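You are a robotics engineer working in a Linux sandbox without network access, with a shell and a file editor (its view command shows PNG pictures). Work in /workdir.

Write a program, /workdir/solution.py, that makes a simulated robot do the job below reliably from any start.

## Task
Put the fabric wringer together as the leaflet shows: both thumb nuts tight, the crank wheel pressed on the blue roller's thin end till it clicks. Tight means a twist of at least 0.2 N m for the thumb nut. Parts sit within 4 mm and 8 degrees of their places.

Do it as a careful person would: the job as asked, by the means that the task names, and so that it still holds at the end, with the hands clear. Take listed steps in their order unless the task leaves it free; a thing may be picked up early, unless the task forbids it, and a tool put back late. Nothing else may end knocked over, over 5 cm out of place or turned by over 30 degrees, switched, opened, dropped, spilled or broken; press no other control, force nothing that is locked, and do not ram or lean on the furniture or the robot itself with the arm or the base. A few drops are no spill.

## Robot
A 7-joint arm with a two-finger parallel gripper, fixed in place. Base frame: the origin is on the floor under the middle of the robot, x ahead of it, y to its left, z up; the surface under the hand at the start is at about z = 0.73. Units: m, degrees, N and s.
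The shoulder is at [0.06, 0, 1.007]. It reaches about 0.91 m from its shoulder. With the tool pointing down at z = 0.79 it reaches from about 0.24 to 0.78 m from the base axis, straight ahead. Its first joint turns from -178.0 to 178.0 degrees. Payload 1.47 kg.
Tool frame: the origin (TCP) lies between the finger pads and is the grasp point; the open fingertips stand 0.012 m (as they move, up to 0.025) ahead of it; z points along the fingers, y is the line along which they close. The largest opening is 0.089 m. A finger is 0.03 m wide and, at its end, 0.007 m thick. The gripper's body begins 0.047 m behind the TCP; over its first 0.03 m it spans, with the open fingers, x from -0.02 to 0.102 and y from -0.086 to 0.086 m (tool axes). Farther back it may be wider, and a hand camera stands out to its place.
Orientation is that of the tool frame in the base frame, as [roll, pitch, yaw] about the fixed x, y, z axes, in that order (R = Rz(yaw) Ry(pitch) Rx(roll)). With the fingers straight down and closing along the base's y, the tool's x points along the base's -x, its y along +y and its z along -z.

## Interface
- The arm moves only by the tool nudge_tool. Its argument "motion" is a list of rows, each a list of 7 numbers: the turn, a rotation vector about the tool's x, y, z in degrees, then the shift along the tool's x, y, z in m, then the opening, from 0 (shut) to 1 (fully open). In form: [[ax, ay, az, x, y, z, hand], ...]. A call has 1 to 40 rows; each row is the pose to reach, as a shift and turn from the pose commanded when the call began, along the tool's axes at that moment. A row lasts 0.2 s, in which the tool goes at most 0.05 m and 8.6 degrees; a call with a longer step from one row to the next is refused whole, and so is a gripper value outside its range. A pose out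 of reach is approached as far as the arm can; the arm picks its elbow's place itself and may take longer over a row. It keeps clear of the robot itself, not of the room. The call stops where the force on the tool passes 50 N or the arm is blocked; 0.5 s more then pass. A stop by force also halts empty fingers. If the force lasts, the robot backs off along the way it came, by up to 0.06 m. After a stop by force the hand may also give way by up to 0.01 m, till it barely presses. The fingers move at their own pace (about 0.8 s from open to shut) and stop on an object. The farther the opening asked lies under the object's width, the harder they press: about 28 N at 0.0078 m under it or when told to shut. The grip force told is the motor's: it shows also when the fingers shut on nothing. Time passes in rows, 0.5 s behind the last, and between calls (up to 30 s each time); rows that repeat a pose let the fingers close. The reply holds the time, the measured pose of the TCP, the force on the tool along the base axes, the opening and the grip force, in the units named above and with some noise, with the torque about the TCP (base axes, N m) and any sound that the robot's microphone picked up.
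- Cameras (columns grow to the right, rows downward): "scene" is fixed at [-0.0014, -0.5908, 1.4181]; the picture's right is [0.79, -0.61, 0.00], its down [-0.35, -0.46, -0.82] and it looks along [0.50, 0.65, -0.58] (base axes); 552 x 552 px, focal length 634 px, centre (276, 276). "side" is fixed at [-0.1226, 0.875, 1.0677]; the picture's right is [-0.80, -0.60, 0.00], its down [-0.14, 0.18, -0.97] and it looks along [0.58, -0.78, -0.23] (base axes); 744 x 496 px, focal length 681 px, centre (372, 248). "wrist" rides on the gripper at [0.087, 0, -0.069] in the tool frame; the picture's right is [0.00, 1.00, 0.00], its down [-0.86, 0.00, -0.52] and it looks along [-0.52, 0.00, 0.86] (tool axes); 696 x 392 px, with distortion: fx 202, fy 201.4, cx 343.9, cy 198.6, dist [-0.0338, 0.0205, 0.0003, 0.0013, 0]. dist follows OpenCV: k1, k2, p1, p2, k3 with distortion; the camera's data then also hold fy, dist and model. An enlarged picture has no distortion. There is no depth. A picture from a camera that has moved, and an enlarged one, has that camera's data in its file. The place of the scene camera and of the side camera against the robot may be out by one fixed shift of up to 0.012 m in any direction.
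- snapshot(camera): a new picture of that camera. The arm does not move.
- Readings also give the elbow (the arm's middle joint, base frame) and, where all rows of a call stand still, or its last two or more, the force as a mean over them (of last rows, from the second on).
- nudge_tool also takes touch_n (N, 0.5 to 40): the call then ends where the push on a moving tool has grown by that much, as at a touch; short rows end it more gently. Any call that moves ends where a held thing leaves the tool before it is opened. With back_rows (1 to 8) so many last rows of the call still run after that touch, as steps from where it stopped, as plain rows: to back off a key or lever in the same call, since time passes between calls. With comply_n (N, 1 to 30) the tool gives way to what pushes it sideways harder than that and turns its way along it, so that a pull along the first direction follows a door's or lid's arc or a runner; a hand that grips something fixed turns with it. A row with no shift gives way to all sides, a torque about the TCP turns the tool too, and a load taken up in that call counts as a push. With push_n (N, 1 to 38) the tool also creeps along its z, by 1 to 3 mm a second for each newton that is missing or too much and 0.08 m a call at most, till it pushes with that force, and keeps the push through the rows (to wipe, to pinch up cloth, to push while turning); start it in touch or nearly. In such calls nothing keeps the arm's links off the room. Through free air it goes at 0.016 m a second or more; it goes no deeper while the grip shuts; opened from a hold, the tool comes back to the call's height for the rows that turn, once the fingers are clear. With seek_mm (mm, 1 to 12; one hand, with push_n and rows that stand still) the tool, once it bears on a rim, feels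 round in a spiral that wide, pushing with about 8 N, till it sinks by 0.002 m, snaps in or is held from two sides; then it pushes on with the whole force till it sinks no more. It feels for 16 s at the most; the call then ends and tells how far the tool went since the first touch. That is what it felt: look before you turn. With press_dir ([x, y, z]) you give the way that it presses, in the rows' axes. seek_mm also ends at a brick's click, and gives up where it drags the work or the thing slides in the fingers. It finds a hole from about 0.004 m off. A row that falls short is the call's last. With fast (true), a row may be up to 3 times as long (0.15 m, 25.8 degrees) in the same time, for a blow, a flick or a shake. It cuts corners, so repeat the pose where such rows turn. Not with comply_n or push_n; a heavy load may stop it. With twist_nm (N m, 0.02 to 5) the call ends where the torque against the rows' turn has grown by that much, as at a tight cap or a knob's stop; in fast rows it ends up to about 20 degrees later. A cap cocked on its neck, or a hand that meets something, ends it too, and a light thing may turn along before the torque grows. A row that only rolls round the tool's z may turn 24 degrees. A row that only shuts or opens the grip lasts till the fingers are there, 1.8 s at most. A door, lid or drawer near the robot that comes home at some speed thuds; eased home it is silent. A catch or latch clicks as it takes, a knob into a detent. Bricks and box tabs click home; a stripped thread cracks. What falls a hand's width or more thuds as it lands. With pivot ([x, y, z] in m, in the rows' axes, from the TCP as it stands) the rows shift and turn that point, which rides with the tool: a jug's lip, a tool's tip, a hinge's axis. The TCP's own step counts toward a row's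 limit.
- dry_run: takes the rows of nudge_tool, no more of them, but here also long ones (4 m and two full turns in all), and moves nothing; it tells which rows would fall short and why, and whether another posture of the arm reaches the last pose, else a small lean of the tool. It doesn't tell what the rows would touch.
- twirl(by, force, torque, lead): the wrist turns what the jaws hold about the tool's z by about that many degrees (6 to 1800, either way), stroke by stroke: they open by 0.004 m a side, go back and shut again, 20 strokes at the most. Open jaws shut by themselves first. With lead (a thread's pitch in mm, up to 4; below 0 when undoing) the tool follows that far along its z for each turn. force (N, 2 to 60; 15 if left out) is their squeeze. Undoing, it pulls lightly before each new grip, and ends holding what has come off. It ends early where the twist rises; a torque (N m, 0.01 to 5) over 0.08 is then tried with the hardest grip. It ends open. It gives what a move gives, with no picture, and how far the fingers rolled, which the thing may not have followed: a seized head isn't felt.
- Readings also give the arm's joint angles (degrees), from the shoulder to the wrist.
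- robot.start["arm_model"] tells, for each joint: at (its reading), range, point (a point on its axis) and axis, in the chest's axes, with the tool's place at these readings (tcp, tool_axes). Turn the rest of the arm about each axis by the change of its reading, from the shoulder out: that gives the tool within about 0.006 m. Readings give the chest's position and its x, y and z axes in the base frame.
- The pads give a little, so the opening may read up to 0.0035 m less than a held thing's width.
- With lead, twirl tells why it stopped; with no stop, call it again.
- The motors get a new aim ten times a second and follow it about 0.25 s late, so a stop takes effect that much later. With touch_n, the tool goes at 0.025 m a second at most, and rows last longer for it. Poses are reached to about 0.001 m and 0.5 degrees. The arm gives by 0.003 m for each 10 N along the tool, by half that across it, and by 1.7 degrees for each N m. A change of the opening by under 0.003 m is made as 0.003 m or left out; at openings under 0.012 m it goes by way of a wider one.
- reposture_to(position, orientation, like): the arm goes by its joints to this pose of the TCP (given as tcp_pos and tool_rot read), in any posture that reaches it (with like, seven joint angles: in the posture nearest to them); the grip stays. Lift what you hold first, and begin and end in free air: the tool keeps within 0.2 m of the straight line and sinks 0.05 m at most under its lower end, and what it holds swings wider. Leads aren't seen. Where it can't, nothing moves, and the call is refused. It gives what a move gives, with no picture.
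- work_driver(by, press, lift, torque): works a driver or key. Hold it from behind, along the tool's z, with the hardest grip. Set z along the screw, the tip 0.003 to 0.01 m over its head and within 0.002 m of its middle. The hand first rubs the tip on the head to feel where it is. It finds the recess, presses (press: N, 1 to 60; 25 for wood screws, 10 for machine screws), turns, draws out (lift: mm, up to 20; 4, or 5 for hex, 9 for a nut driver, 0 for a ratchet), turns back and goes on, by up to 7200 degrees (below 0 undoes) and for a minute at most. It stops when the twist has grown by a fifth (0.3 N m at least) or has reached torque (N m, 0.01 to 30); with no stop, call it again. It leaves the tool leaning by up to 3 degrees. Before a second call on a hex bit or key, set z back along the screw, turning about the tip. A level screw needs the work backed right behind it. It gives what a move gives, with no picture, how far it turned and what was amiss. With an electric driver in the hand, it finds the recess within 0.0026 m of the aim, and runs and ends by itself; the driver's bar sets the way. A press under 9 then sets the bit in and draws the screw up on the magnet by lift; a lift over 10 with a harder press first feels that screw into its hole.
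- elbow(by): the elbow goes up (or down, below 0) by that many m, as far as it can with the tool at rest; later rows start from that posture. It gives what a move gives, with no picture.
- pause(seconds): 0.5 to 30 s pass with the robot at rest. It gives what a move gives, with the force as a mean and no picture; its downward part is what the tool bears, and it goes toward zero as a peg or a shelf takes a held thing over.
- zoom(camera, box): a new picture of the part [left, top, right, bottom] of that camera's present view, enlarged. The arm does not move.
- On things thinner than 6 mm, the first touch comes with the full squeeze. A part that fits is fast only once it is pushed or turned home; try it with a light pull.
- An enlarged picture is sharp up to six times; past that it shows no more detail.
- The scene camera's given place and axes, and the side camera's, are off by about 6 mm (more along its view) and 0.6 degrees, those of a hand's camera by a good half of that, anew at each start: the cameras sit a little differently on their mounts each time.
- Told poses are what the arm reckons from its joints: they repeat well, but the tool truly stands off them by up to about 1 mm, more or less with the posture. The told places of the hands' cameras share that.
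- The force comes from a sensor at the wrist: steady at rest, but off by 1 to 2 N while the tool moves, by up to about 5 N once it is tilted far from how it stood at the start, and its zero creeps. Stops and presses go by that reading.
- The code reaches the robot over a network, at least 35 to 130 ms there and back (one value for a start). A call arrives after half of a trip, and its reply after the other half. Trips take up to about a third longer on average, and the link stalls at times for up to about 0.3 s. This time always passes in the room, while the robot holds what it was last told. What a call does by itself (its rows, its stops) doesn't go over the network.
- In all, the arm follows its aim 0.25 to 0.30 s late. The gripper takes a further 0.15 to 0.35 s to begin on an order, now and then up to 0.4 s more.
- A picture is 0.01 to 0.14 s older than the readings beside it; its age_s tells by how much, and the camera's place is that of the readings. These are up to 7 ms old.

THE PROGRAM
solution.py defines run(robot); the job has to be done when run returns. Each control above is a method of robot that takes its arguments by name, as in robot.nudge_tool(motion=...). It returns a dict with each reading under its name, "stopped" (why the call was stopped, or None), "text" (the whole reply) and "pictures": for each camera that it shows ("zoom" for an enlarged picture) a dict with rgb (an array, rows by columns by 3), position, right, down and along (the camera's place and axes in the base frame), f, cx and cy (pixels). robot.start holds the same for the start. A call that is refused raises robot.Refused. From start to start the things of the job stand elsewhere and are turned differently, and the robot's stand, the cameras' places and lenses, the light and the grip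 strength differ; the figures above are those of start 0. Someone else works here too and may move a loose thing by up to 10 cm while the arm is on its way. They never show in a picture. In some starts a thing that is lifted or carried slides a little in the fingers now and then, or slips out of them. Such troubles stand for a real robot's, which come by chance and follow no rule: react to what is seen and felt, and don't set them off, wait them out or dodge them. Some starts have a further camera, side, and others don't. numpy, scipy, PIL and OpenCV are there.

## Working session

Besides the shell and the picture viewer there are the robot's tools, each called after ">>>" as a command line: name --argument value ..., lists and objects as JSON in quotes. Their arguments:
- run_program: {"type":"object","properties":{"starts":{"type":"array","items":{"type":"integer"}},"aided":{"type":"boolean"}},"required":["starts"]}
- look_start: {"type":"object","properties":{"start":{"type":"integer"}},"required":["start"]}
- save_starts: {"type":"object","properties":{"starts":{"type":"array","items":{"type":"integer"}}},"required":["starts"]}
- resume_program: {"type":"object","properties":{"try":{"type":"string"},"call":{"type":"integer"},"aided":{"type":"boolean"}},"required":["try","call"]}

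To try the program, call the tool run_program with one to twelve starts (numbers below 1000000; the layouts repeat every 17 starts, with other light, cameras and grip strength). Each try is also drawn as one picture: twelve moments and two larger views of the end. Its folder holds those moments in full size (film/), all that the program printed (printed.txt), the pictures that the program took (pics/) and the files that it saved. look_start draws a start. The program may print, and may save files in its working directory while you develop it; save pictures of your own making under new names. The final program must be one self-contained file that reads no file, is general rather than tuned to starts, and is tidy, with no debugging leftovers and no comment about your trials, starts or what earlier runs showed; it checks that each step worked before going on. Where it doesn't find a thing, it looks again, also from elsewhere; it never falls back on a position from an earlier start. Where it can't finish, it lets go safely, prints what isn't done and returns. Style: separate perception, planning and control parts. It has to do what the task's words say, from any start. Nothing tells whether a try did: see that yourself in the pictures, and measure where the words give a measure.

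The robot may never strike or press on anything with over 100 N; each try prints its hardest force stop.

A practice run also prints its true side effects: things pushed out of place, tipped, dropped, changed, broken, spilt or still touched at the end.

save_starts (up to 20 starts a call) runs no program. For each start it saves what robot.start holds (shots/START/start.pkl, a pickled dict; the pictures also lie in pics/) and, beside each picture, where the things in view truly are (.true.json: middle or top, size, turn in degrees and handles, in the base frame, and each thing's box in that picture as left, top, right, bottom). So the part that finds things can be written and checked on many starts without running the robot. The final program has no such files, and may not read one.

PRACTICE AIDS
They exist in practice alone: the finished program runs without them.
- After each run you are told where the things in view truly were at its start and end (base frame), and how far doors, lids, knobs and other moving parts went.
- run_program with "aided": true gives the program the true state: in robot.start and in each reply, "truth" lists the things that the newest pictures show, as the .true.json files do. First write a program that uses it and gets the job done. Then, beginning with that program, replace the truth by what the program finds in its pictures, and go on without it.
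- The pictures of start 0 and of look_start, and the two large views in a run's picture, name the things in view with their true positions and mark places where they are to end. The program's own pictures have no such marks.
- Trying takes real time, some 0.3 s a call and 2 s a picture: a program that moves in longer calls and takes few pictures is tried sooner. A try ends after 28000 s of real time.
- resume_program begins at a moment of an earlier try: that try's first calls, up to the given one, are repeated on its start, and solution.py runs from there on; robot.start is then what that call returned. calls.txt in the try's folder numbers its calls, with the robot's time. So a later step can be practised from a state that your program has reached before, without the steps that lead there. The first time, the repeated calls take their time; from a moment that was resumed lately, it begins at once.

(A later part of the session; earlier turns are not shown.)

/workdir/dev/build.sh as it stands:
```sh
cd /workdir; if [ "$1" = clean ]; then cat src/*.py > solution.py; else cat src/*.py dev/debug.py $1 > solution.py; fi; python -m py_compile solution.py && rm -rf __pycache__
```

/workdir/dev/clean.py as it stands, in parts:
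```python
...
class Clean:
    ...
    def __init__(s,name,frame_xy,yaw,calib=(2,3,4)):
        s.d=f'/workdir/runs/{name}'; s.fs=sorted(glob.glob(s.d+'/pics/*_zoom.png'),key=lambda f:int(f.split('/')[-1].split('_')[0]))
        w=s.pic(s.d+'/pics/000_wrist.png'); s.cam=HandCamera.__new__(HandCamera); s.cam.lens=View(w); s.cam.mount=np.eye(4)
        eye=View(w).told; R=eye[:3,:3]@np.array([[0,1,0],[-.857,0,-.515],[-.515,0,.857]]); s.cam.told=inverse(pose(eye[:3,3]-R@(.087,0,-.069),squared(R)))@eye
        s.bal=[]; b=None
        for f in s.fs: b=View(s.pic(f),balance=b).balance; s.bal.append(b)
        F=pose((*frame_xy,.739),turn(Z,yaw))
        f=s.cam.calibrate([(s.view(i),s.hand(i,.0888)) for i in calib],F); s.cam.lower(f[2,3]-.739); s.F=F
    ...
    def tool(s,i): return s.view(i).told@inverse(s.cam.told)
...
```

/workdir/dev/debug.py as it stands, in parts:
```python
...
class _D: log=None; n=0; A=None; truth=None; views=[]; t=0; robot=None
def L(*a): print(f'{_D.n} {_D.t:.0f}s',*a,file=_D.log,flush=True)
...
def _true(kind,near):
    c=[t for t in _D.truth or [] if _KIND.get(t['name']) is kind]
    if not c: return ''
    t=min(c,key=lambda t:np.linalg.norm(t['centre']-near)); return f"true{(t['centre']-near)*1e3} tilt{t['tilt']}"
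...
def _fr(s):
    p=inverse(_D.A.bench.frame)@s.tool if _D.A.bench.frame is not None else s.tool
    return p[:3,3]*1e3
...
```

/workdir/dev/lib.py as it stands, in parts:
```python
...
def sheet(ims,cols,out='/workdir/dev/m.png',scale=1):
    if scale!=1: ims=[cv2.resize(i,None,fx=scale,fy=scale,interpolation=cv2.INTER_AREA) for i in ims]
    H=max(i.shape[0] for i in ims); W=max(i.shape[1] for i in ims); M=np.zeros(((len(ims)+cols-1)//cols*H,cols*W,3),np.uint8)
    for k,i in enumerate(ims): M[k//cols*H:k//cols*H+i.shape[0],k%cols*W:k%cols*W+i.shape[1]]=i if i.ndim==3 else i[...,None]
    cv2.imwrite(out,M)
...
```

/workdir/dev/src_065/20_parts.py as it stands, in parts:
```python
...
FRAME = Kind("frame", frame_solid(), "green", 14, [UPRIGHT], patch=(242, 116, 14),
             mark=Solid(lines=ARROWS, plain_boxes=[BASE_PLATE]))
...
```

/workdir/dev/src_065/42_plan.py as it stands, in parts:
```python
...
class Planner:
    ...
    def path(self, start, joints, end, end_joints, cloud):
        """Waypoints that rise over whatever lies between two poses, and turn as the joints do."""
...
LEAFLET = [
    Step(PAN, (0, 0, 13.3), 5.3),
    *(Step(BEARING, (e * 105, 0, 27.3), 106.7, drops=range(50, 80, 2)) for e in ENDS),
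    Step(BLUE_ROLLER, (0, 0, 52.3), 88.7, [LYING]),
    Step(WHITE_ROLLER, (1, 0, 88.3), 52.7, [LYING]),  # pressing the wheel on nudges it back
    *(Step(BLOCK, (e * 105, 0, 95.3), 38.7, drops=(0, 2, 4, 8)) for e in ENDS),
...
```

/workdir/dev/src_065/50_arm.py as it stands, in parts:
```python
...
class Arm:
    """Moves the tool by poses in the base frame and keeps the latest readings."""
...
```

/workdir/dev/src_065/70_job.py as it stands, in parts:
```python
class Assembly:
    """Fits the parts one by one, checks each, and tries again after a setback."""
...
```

View /workdir/runs/066_start162/film.png

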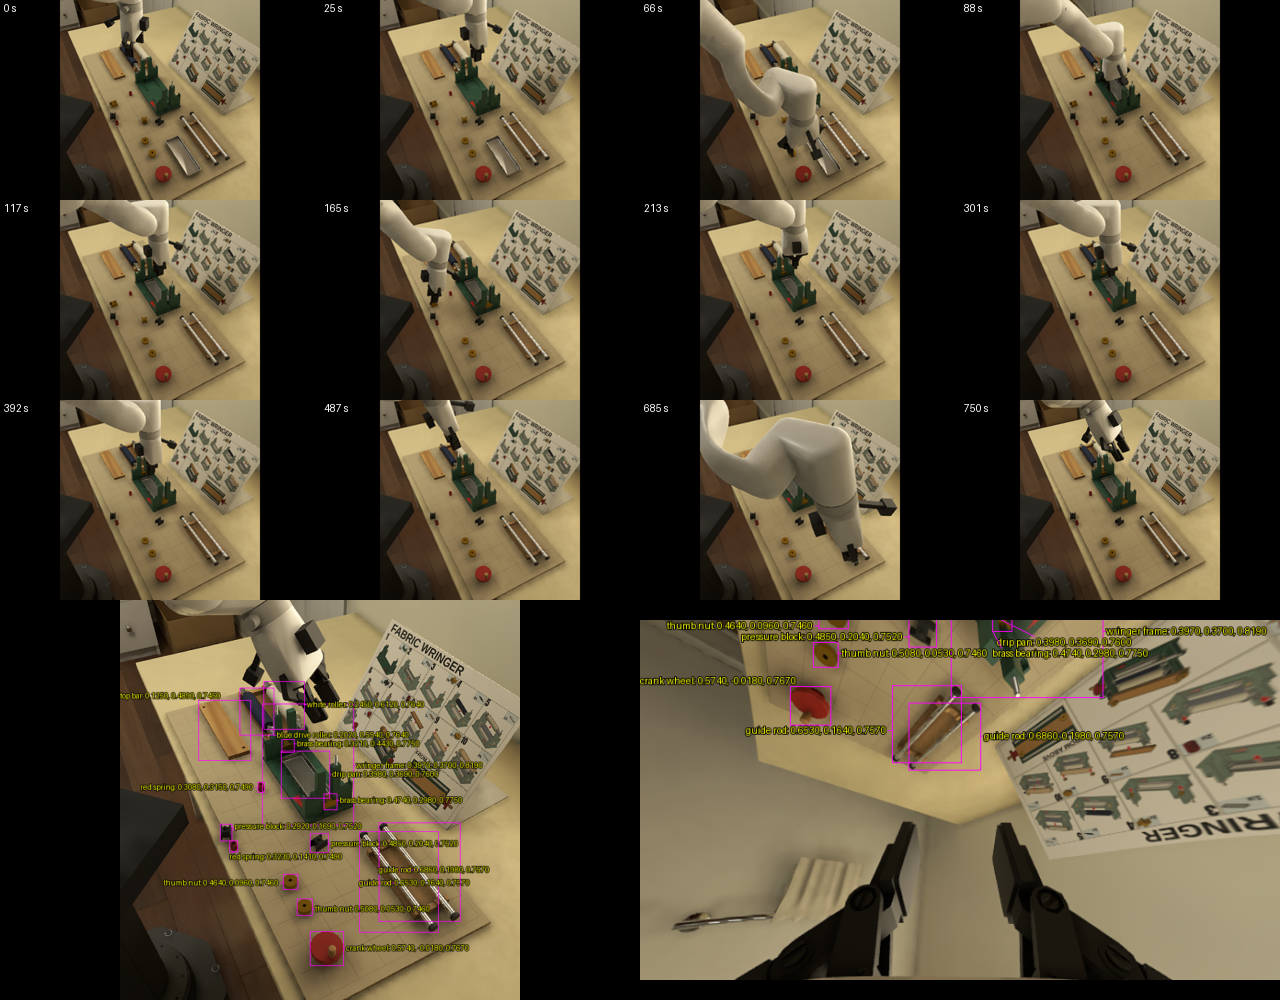

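```bash
cd /workdir && cat > dev/sheet.py <<'EOF'
import glob,cv2,numpy as np,sys
d='runs/'+sys.argv[1]; t0,t1=float(sys.argv[2]),float(sys.argv[3]); most=int(sys.argv[4]) if len(sys.argv)>4 else 16
calls=[l.split() for l in open(d+'/calls.txt')]
zt=[(float(c[1]),int(c[0])) for c in calls if c[-1]=='zoom']
files=sorted(glob.glob(d+'/pics/*_zoom.png'),key=lambda f:int(f.split('/')[-1].split('_')[0]))
sel=[(t,n,f) for (t,n),f in zip(zt,files[-len(zt):]) if t0<=t<=t1][:most]
tiles=[]
for t,n,f in sel:
    im=cv2.imread(f); im=np.clip(im*1.3,0,255).astype(np.uint8); k=min(348/im.shape[1],196/im.shape[0]); im=cv2.resize(im,None,fx=k,fy=k,interpolation=cv2.INTER_AREA)
    T=np.zeros((196,348,3),np.uint8); T[:im.shape[0],:im.shape[1]]=im[:196,:348]; cv2.putText(T,f'{t:.0f}s #{n}',(4,16),0,.55,(255,0,255),2); tiles.append(T)
while len(tiles)%4: tiles.append(np.zeros((196,348,3),np.uint8))
cv2.imwrite('dev/sheet.png',np.vstack([np.hstack(tiles[i:i+4]) for i in range(0,len(tiles),4)]))
EOF
python3 dev/sheet.py 066_start162 100 290 20
```

```text
(no output)
```

View /workdir/dev/sheet.png

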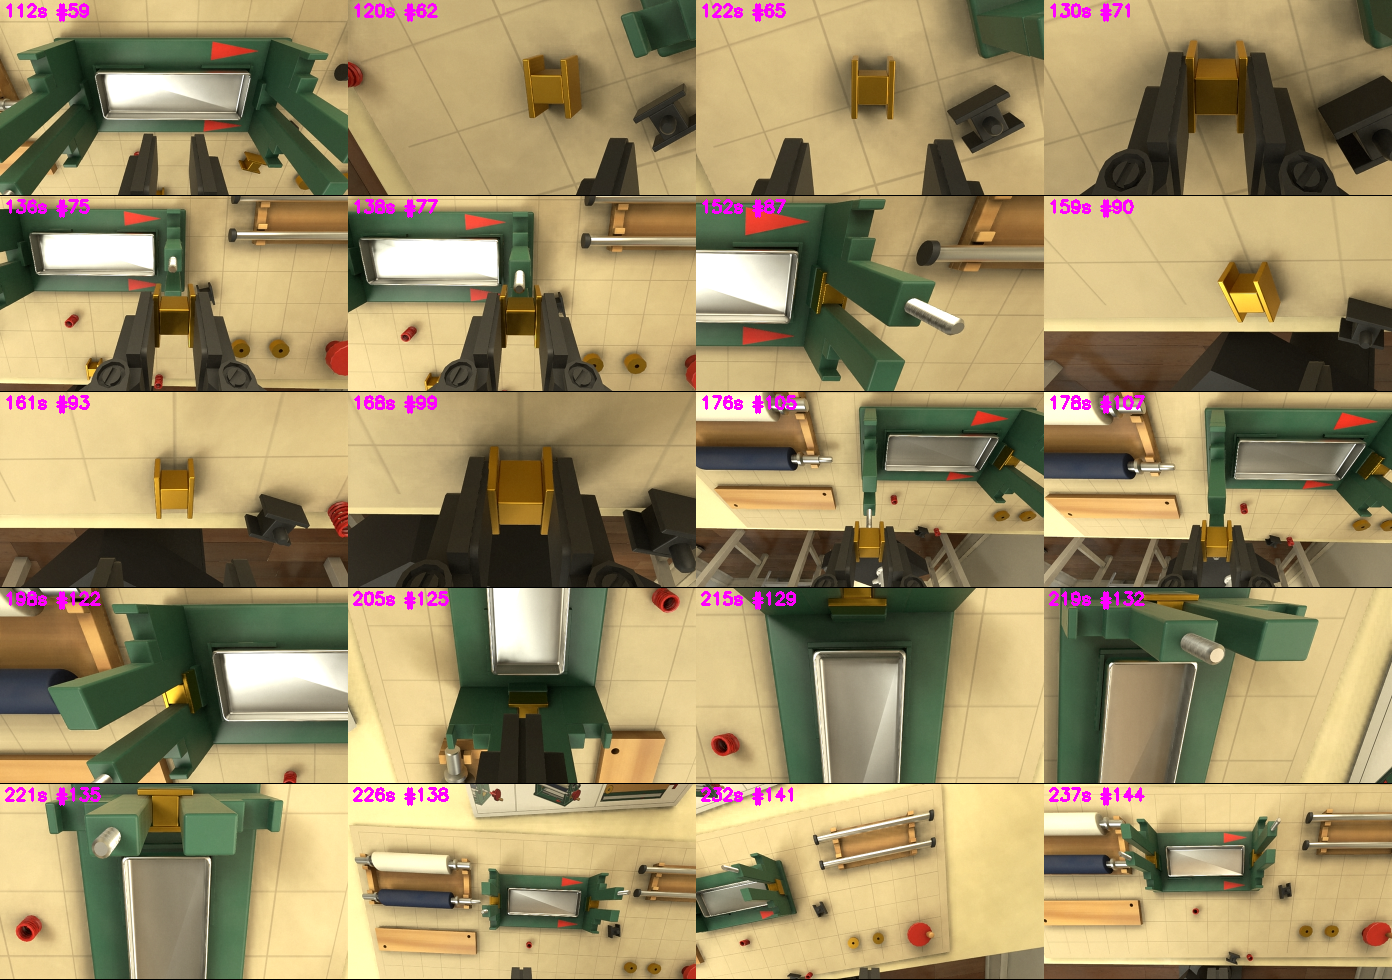

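```bash
cd /workdir && sed -n 105,123p runs/066_start162/calls.txt | tr '\n' ';'; cat > dev/x_7.py <<'EOF'
_fit2=Assembly.fit
def _f(s,st):
    if LEAFLET.index(st)<3: _fit2(s,st)
Assembly.fit=_f
Assembly.TRIES=3
_nudge=Arm.follow
def _fo(s,*a,**k):
    r=_nudge(s,*a,**k)
    if 104<_D.n<125: L('    follow',_fr(s),'F',s.force,'w',round(s.width*1e3,1),_true(FRAME,s.tool[:3,3]*0))
    return r
Arm.follow=_fo
EOF
bash dev/build.sh dev/x_7.py; cat src/50_arm.py | sed -n 1,161p
```

```text
105 175.8 s zoom;106 177.9 s nudge_tool;107 178.0 s zoom;108 179.4 s nudge_tool;109 180.2 s nudge_tool;110 181.9 s nudge_tool;111 183.3 s nudge_tool;112 184.7 s nudge_tool;113 187.3 s nudge_tool;114 188.7 s nudge_tool;115 190.1 s nudge_tool;116 191.6 s nudge_tool;117 194.4 s nudge_tool;118 194.6 s dry_run;119 195.9 s nudge_tool;120 196.2 s dry_run;121 198.2 s nudge_tool;122 198.2 s zoom;123 200.3 s dry_run;

# ======================================================================================
# Control
# ======================================================================================

class Setback(Exception):
    """A step went wrong in a way that a fresh look and another try may mend."""


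class Dropped(Setback):
    """The part has left the fingers."""

    def __init__(self):
        super().__init__("the part left the fingers")


class Arm:
    """Moves the tool by poses in the base frame and keeps the latest readings."""

    GIVE = 0.3 * MM

    def __init__(self, robot):
        self.robot, self.clicked = robot, False
        self._read(robot.start)
        self.aim = self.tool
        self.opening = self.width

    def _read(self, reply):
        rotation = Rotation.from_euler("xyz", reply["tool_rot"], degrees=True).as_matrix()
        self.tool = pose(reply["tcp_pos"], rotation)
        self.joints = np.array(reply["joint angles"])
        self.force = np.array(reply.get("mean force") or reply["ft_force"])
        self.torque = np.array(reply["wrist_torque"])
        self.width = reply["grip_width"]
        self.text = reply["text"]
        heard = [line for line in self.text.splitlines() if line.startswith("heard")]
        self.clicked |= any("snap" in line or "click" in line for line in heard)

    def _rows(self, poses):
        """The poses as rows of a motion, whose turns run on past half a turn."""
        rows, turned, opening = [], np.zeros(3), min(1, self.opening / FULL_OPENING)
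        for step in (inverse(self.aim) @ p for p in poses):
            short = rotation_vector(step[:3, :3])
            turned = min(short, short - 360 * unit(short), key=lambda v: np.linalg.norm(v - turned))
            rows.append([*turned.tolist(), *step[:3, 3].tolist(), opening])
        return rows

    def _track(self, expected):
        """Keeps the commanded pose in step with the measured one, past the arm's small scatter."""
        shift = self.tool[:3, 3] - expected[:3, 3]
        lean = rotation_vector(self.tool[:3, :3] @ expected[:3, :3].T)
        slack = 0.8 * MM + 0.3 * MM * np.linalg.norm(self.force)
        shift -= np.clip(shift, -slack, slack)
        lean -= np.clip(lean, -0.5, 0.5)
        rotation = turn(lean, np.linalg.norm(lean)) @ expected[:3, :3]
        self.aim = pose(expected[:3, 3] + shift, rotation)

    def follow(self, waypoints, stride=0.04, swing=8.0, hold=0, **options):
        """Goes through the poses.  Returns whether a touch or a block has stopped it."""
        poses = between([self.aim, *waypoints], stride, swing)[1:]
        poses += poses[-1:] * hold
        while poses:
            count = 1
            while count < min(40, len(poses)) and gap_between(self.aim, poses[count])[1] < 165:
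                count += 1
            batch, poses = poses[:count], poses[count:]
            reply = self.robot.nudge_tool(motion=self._rows(batch), **options)
            self._read(reply)
            why = reply["stopped"] or ""
            if "as much as was asked" in why:
                self._track(self._nearest_on([self.aim, *batch]))
                return True
            if why or "out of reach" in self.text:
                self._halt(why)
                return True
            self._track(batch[-1])
        return False

    def _halt(self, why):
        """Takes the arm's pose as its aim after a call that has ended early."""
        self.aim = self.tool
        if "left the tool" in why:
            raise Dropped

    def _nearest_on(self, poses):
        fine = between(poses, 0.2 * MM, 0.3)
        places = np.array([p[:3, 3] + 0.03 * p[:3, 0] for p in fine])
        here = self.tool[:3, 3] + 0.03 * self.tool[:3, 0]
        return fine[np.linalg.norm(places - here, axis=1).argmin()]

    def move(self, *waypoints, **options):
        """A move through free air, which nothing ought to stop."""
        if self.follow(waypoints, **options):
            raise Setback("the arm stopped short")

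    def feel(self, target, newtons, stride=0.005):
        """A slow move that ends at a touch.  Returns whether it touched."""
        return self.follow([target], stride=stride, touch_n=newtons)

    def push(self, direction, newtons, seek=0):
        """Presses on with a steady force, and gives way to the sides or feels round for a hole."""
        before, manner = self.force, {"seek_mm": seek / MM} if seek else {"comply_n": 1}
        reply = self.robot.nudge_tool(motion=self._rows([self.aim] * 4), push_n=newtons,
                                      press_dir=(direction @ self.aim[:3, :3]).tolist(), **manner)
        self._read(reply)
        self._halt(reply["stopped"] or "")
        pressing = max(0, (before - self.force) @ direction)
        self.aim = shifted(self.tool, self.GIVE * pressing * direction)

    def rub(self, offsets, newtons):
        """Slides the fingertips through level offsets while they press down with a steady force."""
        start, stride = self.aim, 1.5 * MM
        waypoints = [start, *(shifted(start, offset) for offset in offsets)]
        while len(poses := [start] * 6 + between(waypoints, stride, 1)) > 40:
            stride *= 1.2
        self._read(self.robot.nudge_tool(motion=self._rows(poses), push_n=newtons))
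        self.aim = self.tool

    def true_up(self):
        """Takes out most of the small miss between the commanded pose and the measured one."""
        miss = np.clip(self.aim[:3, 3] - self.tool[:3, 3], -MM, MM)
        self.follow([shifted(self.aim, 0.7 * miss)])

    def set_opening(self, opening):
        self.opening = max(0.0, opening)
        self.follow([self.aim])

    def reaches(self, waypoints):
        """Whether the arm, from its present posture, gets through the poses."""
        stride, swing = 0.05, 12.0
        while len(poses := between([self.aim, *waypoints], stride, swing)[1:]) > 40:
            stride, swing, waypoints = stride * 1.3, swing * 1.3, waypoints[::-2][::-1]
        return "every row is in reach" in self.robot.dry_run(motion=self._rows(poses))["text"]

    def reposture(self, target, joints):
        """Goes to a pose by way of the joints.  Returns whether there was a way."""
        angles = Rotation.from_matrix(target[:3, :3]).as_euler("xyz", degrees=True)
        try:
            reply = self.robot.reposture_to(position=target[:3, 3].tolist(),
                                            orientation=angles.tolist(), like=joints.tolist())
        except self.robot.Refused:
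            return False
        self._read(reply)
        self._track(target)
        if reply["stopped"]:
            self._halt(reply["stopped"])
            raise Setback("the arm stopped short")
        return True

    def rest(self):
        """Stands still for a moment, for a steady reading of the force."""
        self._read(self.robot.pause(seconds=0.5))

    def twirl(self, degrees, pitch, torque=None):
        """Screws what is between the fingers.  Returns how far, and if the torque was reached."""
        limit = {"torque": torque} if torque else {}
        reply = self.robot.twirl(by=float(np.clip(degrees, -1800, 1800)), lead=pitch / MM, **limit)
        self._read(reply)
        self.aim, self.opening = self.tool, self.width
        return abs(reply["fingers rolled"]), "rose to the torque" in (reply["stopped"] or "")
```

>>> run_program --starts '[162]' --aided true

```text
start 162: the program ran to its end; ended at 263 s after 160 calls; force stops 0; side effects: none; picture: runs/067_start162/film.png
truly, at the start (base frame, m): wringer frame middle [0.421, 0.355, 0.819], turned -44.0 degrees; drip pan middle [0.615, 0.082, 0.747], turned -44.0 degrees; blue drive roller middle [0.202, 0.553, 0.764], turned -134.0 degrees; white roller middle [0.245, 0.612, 0.764], turned -134.0 degrees; top bar middle [0.125, 0.489, 0.745], turned -44.0 degrees; brass bearing middle [0.425, 0.19, 0.748], turned 28.0 degrees; pressure block middle [0.486, 0.204, 0.752], turned -31.0 degrees; red spring middle [0.309, 0.314, 0.749], turned 108.0 degrees; guide rod middle [0.653, 0.163, 0.757], turned 46.0 degrees; brass bearing middle [0.265, 0.232, 0.748], turned -44.0 degrees; pressure block middle [0.292, 0.168, 0.752], turned 25.0 degrees; red spring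 middle [0.324, 0.141, 0.749], turned -152.0 degrees; guide rod middle [0.687, 0.198, 0.757], turned 46.0 degrees; thumb nut middle [0.464, 0.096, 0.746], turned -44.0 degrees; thumb nut middle [0.509, 0.053, 0.746], turned -44.0 degrees; crank wheel middle [0.574, -0.018, 0.767], turned -44.0 degrees
truly, at the end (base frame, m): wringer frame middle [0.421, 0.355, 0.819], turned -44.0 degrees; drip pan middle [0.42, 0.356, 0.76], turned -45.0 degrees; blue drive roller middle [0.202, 0.553, 0.764], turned -134.0 degrees; white roller middle [0.245, 0.612, 0.764], turned -134.0 degrees; top bar middle [0.125, 0.489, 0.745], turned -44.0 degrees; brass bearing middle [0.496, 0.281, 0.775], turned -45.0 degrees; pressure block middle [0.486, 0.204, 0.752], turned -31.0 degrees; red spring middle [0.309, 0.314, 0.749], turned 108.0 degrees; guide rod middle [0.653, 0.164, 0.757], turned 46.0 degrees; brass bearing middle [0.345, 0.428, 0.775], turned -44.0 degrees; pressure block middle [0.292, 0.169, 0.752], turned 25.0 degrees; red spring middle [0.324, 0.141, 0.749], turned -152.0 degrees; guide rod middle [0.687, 0.198, 0.757], turned 46.0 degrees; thumb nut middle [0.464, 0.096, 0.746], turned -44.0 degrees; thumb nut middle [0.509, 0.053, 0.746], turned -44.0 degrees; crank wheel middle [0.574, -0.018, 0.767], turned -44.0 degrees
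drip pan: the part left the fingers
Not fitted: blue roller, white roller, pressure block, pressure block, spring, spring, top bar, thumb nut, thumb nut, guide rod, guide rod, crank wheel
real 218 cpu 32
```

```bash
cd /workdir && sed -n 77,87p runs/066_start162/calls.txt | tr '\n' ';'; cat > solution.py <<'EOF'
def run(robot):
    print(" | ".join(l for l in robot.start["text"].splitlines() if not l.startswith(("chest","joint","elbow","truth")))[:520])
EOF
```

```text
77 138.3 s zoom;78 139.8 s nudge_tool;79 140.6 s nudge_tool;80 142.2 s nudge_tool;81 146.1 s nudge_tool;82 147.3 s nudge_tool;83 148.5 s nudge_tool;84 150.0 s nudge_tool;85 150.2 s dry_run;86 152.2 s nudge_tool;87 152.3 s zoom;
```

>>> resume_program --try "066_start162" --call 116

```text
start 162: the program ran to its end; ended at 192 s after 0 calls; force stops 0; side effects: wr frame is still touched; picture: runs/068_start162/film.png
truly, at the start (base frame, m): wringer frame middle [0.421, 0.355, 0.819], turned -44.0 degrees; drip pan middle [0.615, 0.082, 0.747], turned -44.0 degrees; blue drive roller middle [0.202, 0.553, 0.764], turned -134.0 degrees; white roller middle [0.245, 0.612, 0.764], turned -134.0 degrees; top bar middle [0.125, 0.489, 0.745], turned -44.0 degrees; brass bearing middle [0.425, 0.19, 0.748], turned 28.0 degrees; pressure block middle [0.486, 0.204, 0.752], turned -31.0 degrees; red spring middle [0.309, 0.314, 0.749], turned 108.0 degrees; guide rod middle [0.653, 0.163, 0.757], turned 46.0 degrees; brass bearing middle [0.265, 0.232, 0.748], turned -44.0 degrees; pressure block middle [0.292, 0.168, 0.752], turned 25.0 degrees; red spring middle [0.324, 0.141, 0.749], turned -152.0 degrees; guide rod middle [0.687, 0.198, 0.757], turned 46.0 degrees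; thumb nut middle [0.464, 0.096, 0.746], turned -44.0 degrees; thumb nut middle [0.509, 0.053, 0.746], turned -44.0 degrees; crank wheel middle [0.574, -0.018, 0.767], turned -44.0 degrees
truly, at the end (base frame, m): wringer frame middle [0.421, 0.355, 0.819], turned -44.0 degrees; drip pan middle [0.421, 0.355, 0.76], turned -45.0 degrees; blue drive roller middle [0.202, 0.553, 0.764], turned -134.0 degrees; white roller middle [0.245, 0.612, 0.764], turned -134.0 degrees; top bar middle [0.125, 0.489, 0.745], turned -44.0 degrees; brass bearing middle [0.496, 0.281, 0.775], turned -44.0 degrees; pressure block middle [0.486, 0.204, 0.752], turned -31.0 degrees; red spring middle [0.309, 0.314, 0.749], turned 108.0 degrees; guide rod middle [0.653, 0.164, 0.757], turned 46.0 degrees; brass bearing middle [0.345, 0.428, 0.775], turned -45.0 degrees; pressure block middle [0.292, 0.169, 0.752], turned 25.0 degrees; red spring middle [0.324, 0.141, 0.749], turned -152.0 degrees; guide rod middle [0.687, 0.198, 0.757], turned 46.0 degrees; thumb nut middle [0.464, 0.096, 0.746], turned -44.0 degrees; thumb nut middle [0.509, 0.053, 0.746], turned -44.0 degrees; crank wheel middle [0.574, -0.018, 0.767], turned -44.0 degrees
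time_s: 191.6 | tcp_pos: [0.3485, 0.4313, 0.8598] | tool_rot: [179.8, 14.8, 45.8] | ft_force: [0.4, 1.0, 9.3] | mean force: [-0.31, -0.68, 10.05] | wrist_torque: [-0.08, -0.05, -0.04] | grip_width: 0.0141 | gripper_force: 28.1
```

```bash
cd /workdir && bash dev/build.sh clean; awk '$1>=478 && $1<=530 {printf "%s %s %s;", $1,$2,substr($4,1,4)}' runs/066_start165/calls.txt; ls runs/066_start165/film; python3 dev/sheet.py 066_start165 1030 1170 12
```

```text
478 1085.5 dry_;479 1090.1 nudg;480 1090.2 zoom;481 1090.2 dry_;482 1092.0 nudg;483 1092.1 zoom;484 1096.8 dry_;485 1098.4 nudg;486 1099.4 nudg;487 1102.6 nudg;488 1104.5 nudg;489 1104.6 zoom;490 1106.1 nudg;491 1106.8 dry_;492 1110.4 nudg;493 1113.0 repo;494 1115.3 nudg;495 1115.4 dry_;496 1120.2 nudg;497 1120.3 zoom;498 1120.4 dry_;499 1124.6 nudg;500 1124.7 zoom;501 1124.8 dry_;502 1128.2 nudg;503 1128.3 zoom;504 1128.4 dry_;505 1131.8 nudg;506 1131.9 zoom;507 1132.0 dry_;508 1134.6 nudg;509 1134.7 zoom;510 1134.8 dry_;511 1138.4 nudg;512 1138.5 zoom;513 1138.6 dry_;514 1142.0 nudg;515 1142.1 zoom;516 1142.2 dry_;517 1145.8 nudg;518 1145.9 zoom;519 1146.0 dry_;520 1150.4 nudg;521 1150.5 zoom;522 1150.7 dry_;523 1159.3 nudg;524 1160.2 nudg;525 1160.3 zoom;526 1160.5 dry_;527 1165.7 nudg;528 1165.8 zoom;529 1165.9 dry_;530 1167.9 nudg;00_0s.png
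01_45s.png
02_89s.png
03_137s.png
04_195s.png
05_272s.png
06_426s.png
07_658s.png
08_935s.png
09_1110s.png
10_1301s.png
11_1506s.png
```

View /workdir/dev/sheet.png

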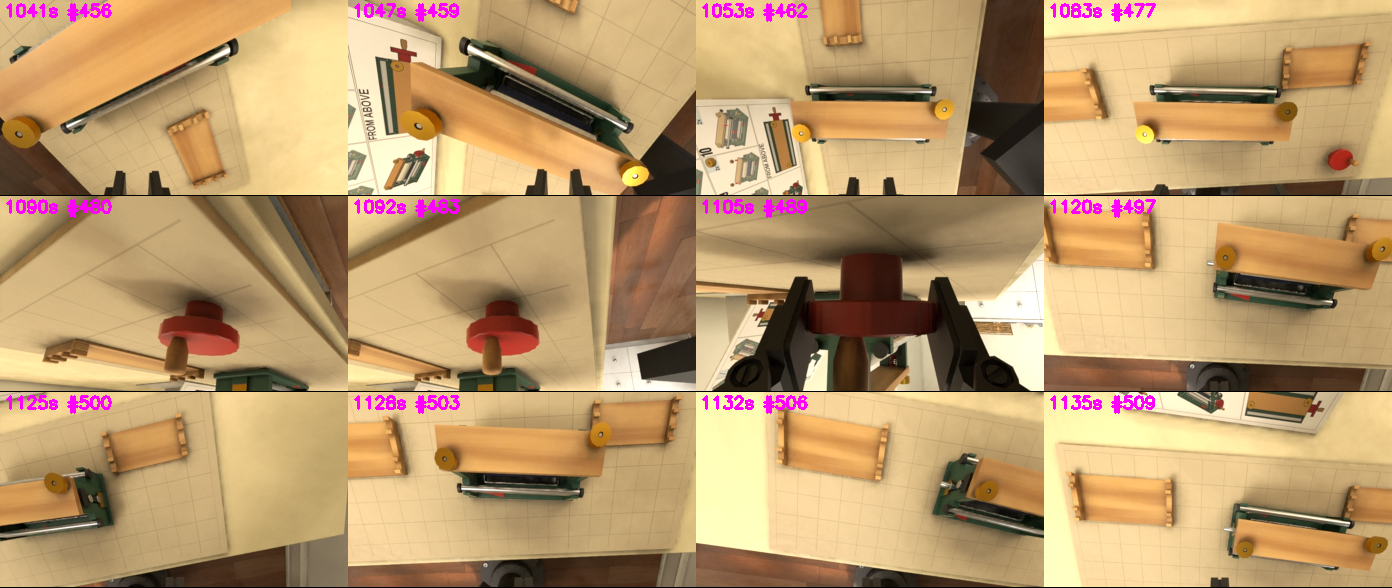

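```bash
cd /workdir && cat > dev/v3.py <<'EOF'
import glob,collections,os
tot=collections.Counter(); rep=collections.defaultdict(list)
for d in sorted(glob.glob('/workdir/runs/0[3-6]*')):
    if not os.path.exists(d+'/log.txt') or d.split('/')[-1][:3] in('030','031','037','038'): continue
    held=None; st=int(d.split('start')[-1])
    for l in open(d+'/log.txt'):
        if ' pick ' in l: held=l.split('pick ')[1].split(' cost')[0]; tot[held]+=1; seen=False
        elif held and ('SETBACK' in l or ' ease ' in l or 'set_down' in l and 0 or 'confirm' in l or 'STEP' in l): held=None
        elif held and 'reposture' in l and not seen: rep[held].append(st%17); seen=True
for k in tot: print(k,tot[k],len(rep[k]),sorted(collections.Counter(rep[k]).items()))
EOF
python3 dev/v3.py; cat src/40_kin.py
```

```text
crank wheel 45 5 [(4, 1), (8, 1), (12, 1), (13, 2)]
drip pan 73 2 [(8, 1), (15, 1)]
bearing 95 0 []
blue roller 37 0 []
white roller 36 0 []
pressure block 78 0 []
spring 80 0 []
top bar 53 1 [(3, 1)]
thumb nut 76 0 []
guide rod 63 10 [(4, 3), (6, 1), (10, 3), (11, 1), (14, 1), (15, 1)]


# ======================================================================================
# Planning
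# ======================================================================================

class Kinematics:
    """The arm's joints: where they put the tool, and which angles reach a pose."""

    USUAL = np.array([0.0, 0.0, 0.0, 125.0, 0.0, 55.0, 0.0])
    STRAIN = np.array([0.0, 0.3, 1.0, 0.0, 0.25, 0.0, 0.1])
    NEAREST = 0.2
    MARGIN = np.array([10.0, 10.0, 10.0, 3.0, 12.0, 10.0, 8.0])

    def __init__(self, start):
        model = start["arm_model"]
        chest = pose(start["chest position"], np.array(start["chest axes"]).T)
        self.at = np.array(model["at"])
        self.limits = np.array(model["range"]).T + np.outer([1, -1], self.MARGIN)
        self.points = apply(chest, model["point"])
        self.axes = np.array([unit(a) for a in model["axis"]]) @ chest[:3, :3].T
        self.tool = chest @ pose(model["tcp"], squared(np.array(model["tool_axes"]).T))
        self.shoulder = self.points[1]
        self.cross = np.array([np.cross(np.eye(3), a) for a in self.axes])

    def forward(self, joints):
        """Tool poses, joint points and joint axes for rows of joint angles."""
        angles = np.radians(np.atleast_2d(joints) - self.at)[..., None, None]
        steps = np.tile(np.eye(4), (len(angles), 7, 1, 1))
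        steps[..., :3, :3] += (np.sin(angles) * self.cross
                               + (1 - np.cos(angles)) * (self.cross @ self.cross))
        steps[..., :3, 3] = self.points - np.einsum("njab,jb->nja", steps[..., :3, :3], self.points)
        for j in range(1, 7):
            steps[:, j] = steps[:, j - 1] @ steps[:, j]
        points = np.einsum("njab,jb->nja", steps[..., :3, :3], self.points) + steps[..., :3, 3]
        axes = np.einsum("njab,jb->nja", steps[..., :3, :3], self.axes)
        return steps[:, 6] @ self.tool, points, axes

    def solve(self, targets, seeds, rounds=30, relax=0.0):
        """Joint angles for each target from its seed, and whether they reach it."""
        joints = np.array(seeds, float)
        for left in range(rounds, -1, -1):
            tools, points, axes = self.forward(joints)
            turns = Rotation.from_matrix(targets[:, :3, :3] @ tools[:, :3, :3].transpose(0, 2, 1))
            error = np.c_[(targets - tools)[:, :3, 3], 0.3 * turns.as_rotvec()]
            if left == 0:
                return joints, np.linalg.norm(error, axis=1) < 1.0 * MM
            columns = np.dstack([np.cross(axes, tools[:, None, :3, 3] - points), 0.3 * axes])
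            drift = np.radians(self.USUAL - joints) * self.STRAIN * (relax if left > 8 else 0)
            error -= np.einsum("nja,nj->na", columns, drift)
            gram = columns.transpose(0, 2, 1) @ columns + 2e-4 * np.eye(6)
            step = np.degrees(drift + (columns @ np.linalg.solve(gram, error[..., None]))[..., 0])
            step /= np.maximum(1, np.abs(step).max(axis=1, keepdims=True) / 25)
            joints = np.clip(joints + step, *self.limits)

    def strain(self, joints):
        """How awkward a posture is: far from the usual one, near a limit or near a dead point."""
        room = np.minimum(joints - self.limits[0], self.limits[1] - joints)
        cramped = (np.maximum(0, 1 - room[..., [4, 6]] / 25) ** 2).sum(axis=-1)
        cramped += np.maximum(0, 1 - room[..., 3] / 12) ** 2 / 2
        dead = np.maximum(0, 1 - joints[..., 5] / 22) ** 2
        return ((self.STRAIN * np.radians(joints - self.USUAL) ** 2).sum(axis=-1)
                + cramped + np.minimum(dead, 1.5))

    def postures(self, targets):
        """The least awkward posture for each target and its strain, infinite if out of reach."""
        targets = np.asarray(targets)
        variants = [(0, 0, 55), (0, 70, 55), (0, -70, 55), (0, 0, -25), (35, 0, 55), (-35, 0, 55)]
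        seeds = np.tile(self.USUAL, (len(targets), len(variants), 1))
        seeds[:, :, [2, 4, 5]] = variants
        for target, rows in zip(targets, seeds):
            azimuth = heading(target[:3, 3] - 0.2 * target[:3, 2] - self.shoulder)
            rows[:, 0] = azimuth - rows[:, 2]
        tools = self.forward(seeds.reshape(-1, 7))[0]
        many = np.repeat(targets, len(variants), axis=0)
        turns = tools[:, :3, :3].transpose(0, 2, 1) @ many[:, :3, :3]
        roll = np.arctan2(turns[:, 1, 0] - turns[:, 0, 1], turns[:, 0, 0] + turns[:, 1, 1])
        seeds = seeds.reshape(-1, 7)
        seeds[:, 6] = np.degrees(roll)
        joints, reached = self.solve(many, seeds, relax=0.3)
        wrists = self.forward(joints)[1][:, 4] - self.shoulder
        reached &= (np.hypot(wrists[:, 0], wrists[:, 1]) > self.NEAREST) | (wrists[:, 2] > -0.005)
        strains = np.where(reached, self.strain(joints), np.inf).reshape(len(targets), -1)
        best = strains.argmin(axis=1) + np.arange(len(targets)) * len(variants)
        return joints[best], strains.min(axis=1)
```

```bash
cd /workdir && for d in runs/0[3-6]*; do [ -f $d/log.txt ] || continue; case $(basename $d) in 030*|031*|037*|038*) continue;; esac; awk -v n=$(basename $d) '/ pick crank| pick drip| pick top/{p=$0; on=1; buf=""} on&&/  dry/{buf=$0} on&&/reposture/{print n, substr(p,index(p,"pick"),140); print "      ", substr(buf,index(buf,"dry"),150); print "      ", substr($0,index($0,"repos")); on=0} /SETBACK| ease |confirm|STEP/{on=0}' $d/log.txt; done
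```

```text
033_start21 pick crank wheel cost 1.4 tilt 45 45 drop 0 open 72 [-11.  43.  -4.  84.  43.  80.  47.]
       dry would fall short: row 26, 27, 28, 29, 30 (row 26: joint 7 at its end (1 is at the shoulder); short by 0.002 m and 71.0 degrees; another posture of
       reposture True [  21.8   -5.4   -1.7  115.    40.    92.1 -119.9]
033_start25 pick drip pan cost 0.9 tilt 0 0 drop 0 open 72 [ 28.  31. -10.  96.   6.  53.  60.]
       dry would fall short: row 29, 30 (row 29: joint 7 at its end (1 is at the shoulder); short by 0.001 m and 50.0 degrees; another posture of the arm rea
       reposture True [ 54.6 -11.6  -2.4 114.1  -0.6  77.4 -87.2]
033_start25 pick crank wheel cost 1.3 tilt 45 45 drop 0 open 72 [ 14.  51. -36.  77.  55.  99.  30.]
       dry would fall short: row 26, 27, 28 (row 26: joint 7 at its end (1 is at the shoulder); short by 0.001 m and 58.0 degrees; another posture of the arm
       reposture True [  29.8   -6.    -2.3  115.8   40.5   90.4 -119.3]
033_start30 pick crank wheel cost 1.3 tilt 45 45 drop 0 open 72 [-25.  42.  13.  85.  27.  81.  45.]
       dry would fall short: row 27, 28, 29, 30 (row 27: joint 7 at its end (1 is at the shoulder); short by 0.001 m and 57.0 degrees; another posture of the
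       reposture True [  20.6   -5.7   -0.4  115.2   39.7   91.9 -120. ]
033_start30 pick crank wheel cost 1.3 tilt 45 45 drop 0 open 72 [-14.  42.  -2.  84.  36.  85.  40.]
       dry would fall short: row 27, 28, 29, 30 (row 27: joint 7 at its end (1 is at the shoulder); short by 0.001 m and 55.0 degrees; another posture of the
       reposture True [  21.6   -5.5   -1.5  115.2   40.2   92.2 -121. ]
033_start32 pick drip pan cost 0.9 tilt 0 0 drop 0 open 72 [ 32.  27.  -9. 102.   5.  51.  66.]
       dry would fall short: row 29, 30 (row 29: the arm would meet the robot's body; short by 0.002 m and 77.0 degrees; another posture of the arm reaches t
       reposture True [ 56.9 -11.6  -1.3 114.   -0.3  77.5 -79.7]
039_start80 pick crank wheel cost 1.2 tilt 45 52 drop 0 open 72 [ 10.  47.  15.  77. -41.  94. -36.]
       dry would fall short: row 19, 20, 21, 22, 23 (row 19: the arm is stretched; short by 0.028 m and 5.0 degrees; another posture of the arm reaches the l
       reposture True [ 63.    3.4   5.6 104.6 -28.8 113.8 104.4]
059_start139 pick top bar cost 4.6 tilt 50 50 drop 0 open 72 [ 78.  74.  13.  26. -28. 118. 156.]
       dry would fall short: row 3, 4, 5, 6 (row 3: the arm is stretched; short by 0.023 m and 4.0 degrees; another posture of the arm reaches the last pose)
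       reposture True [ 35.    4.5  -5.2 109.9  41.8 112.6  43.2]
```

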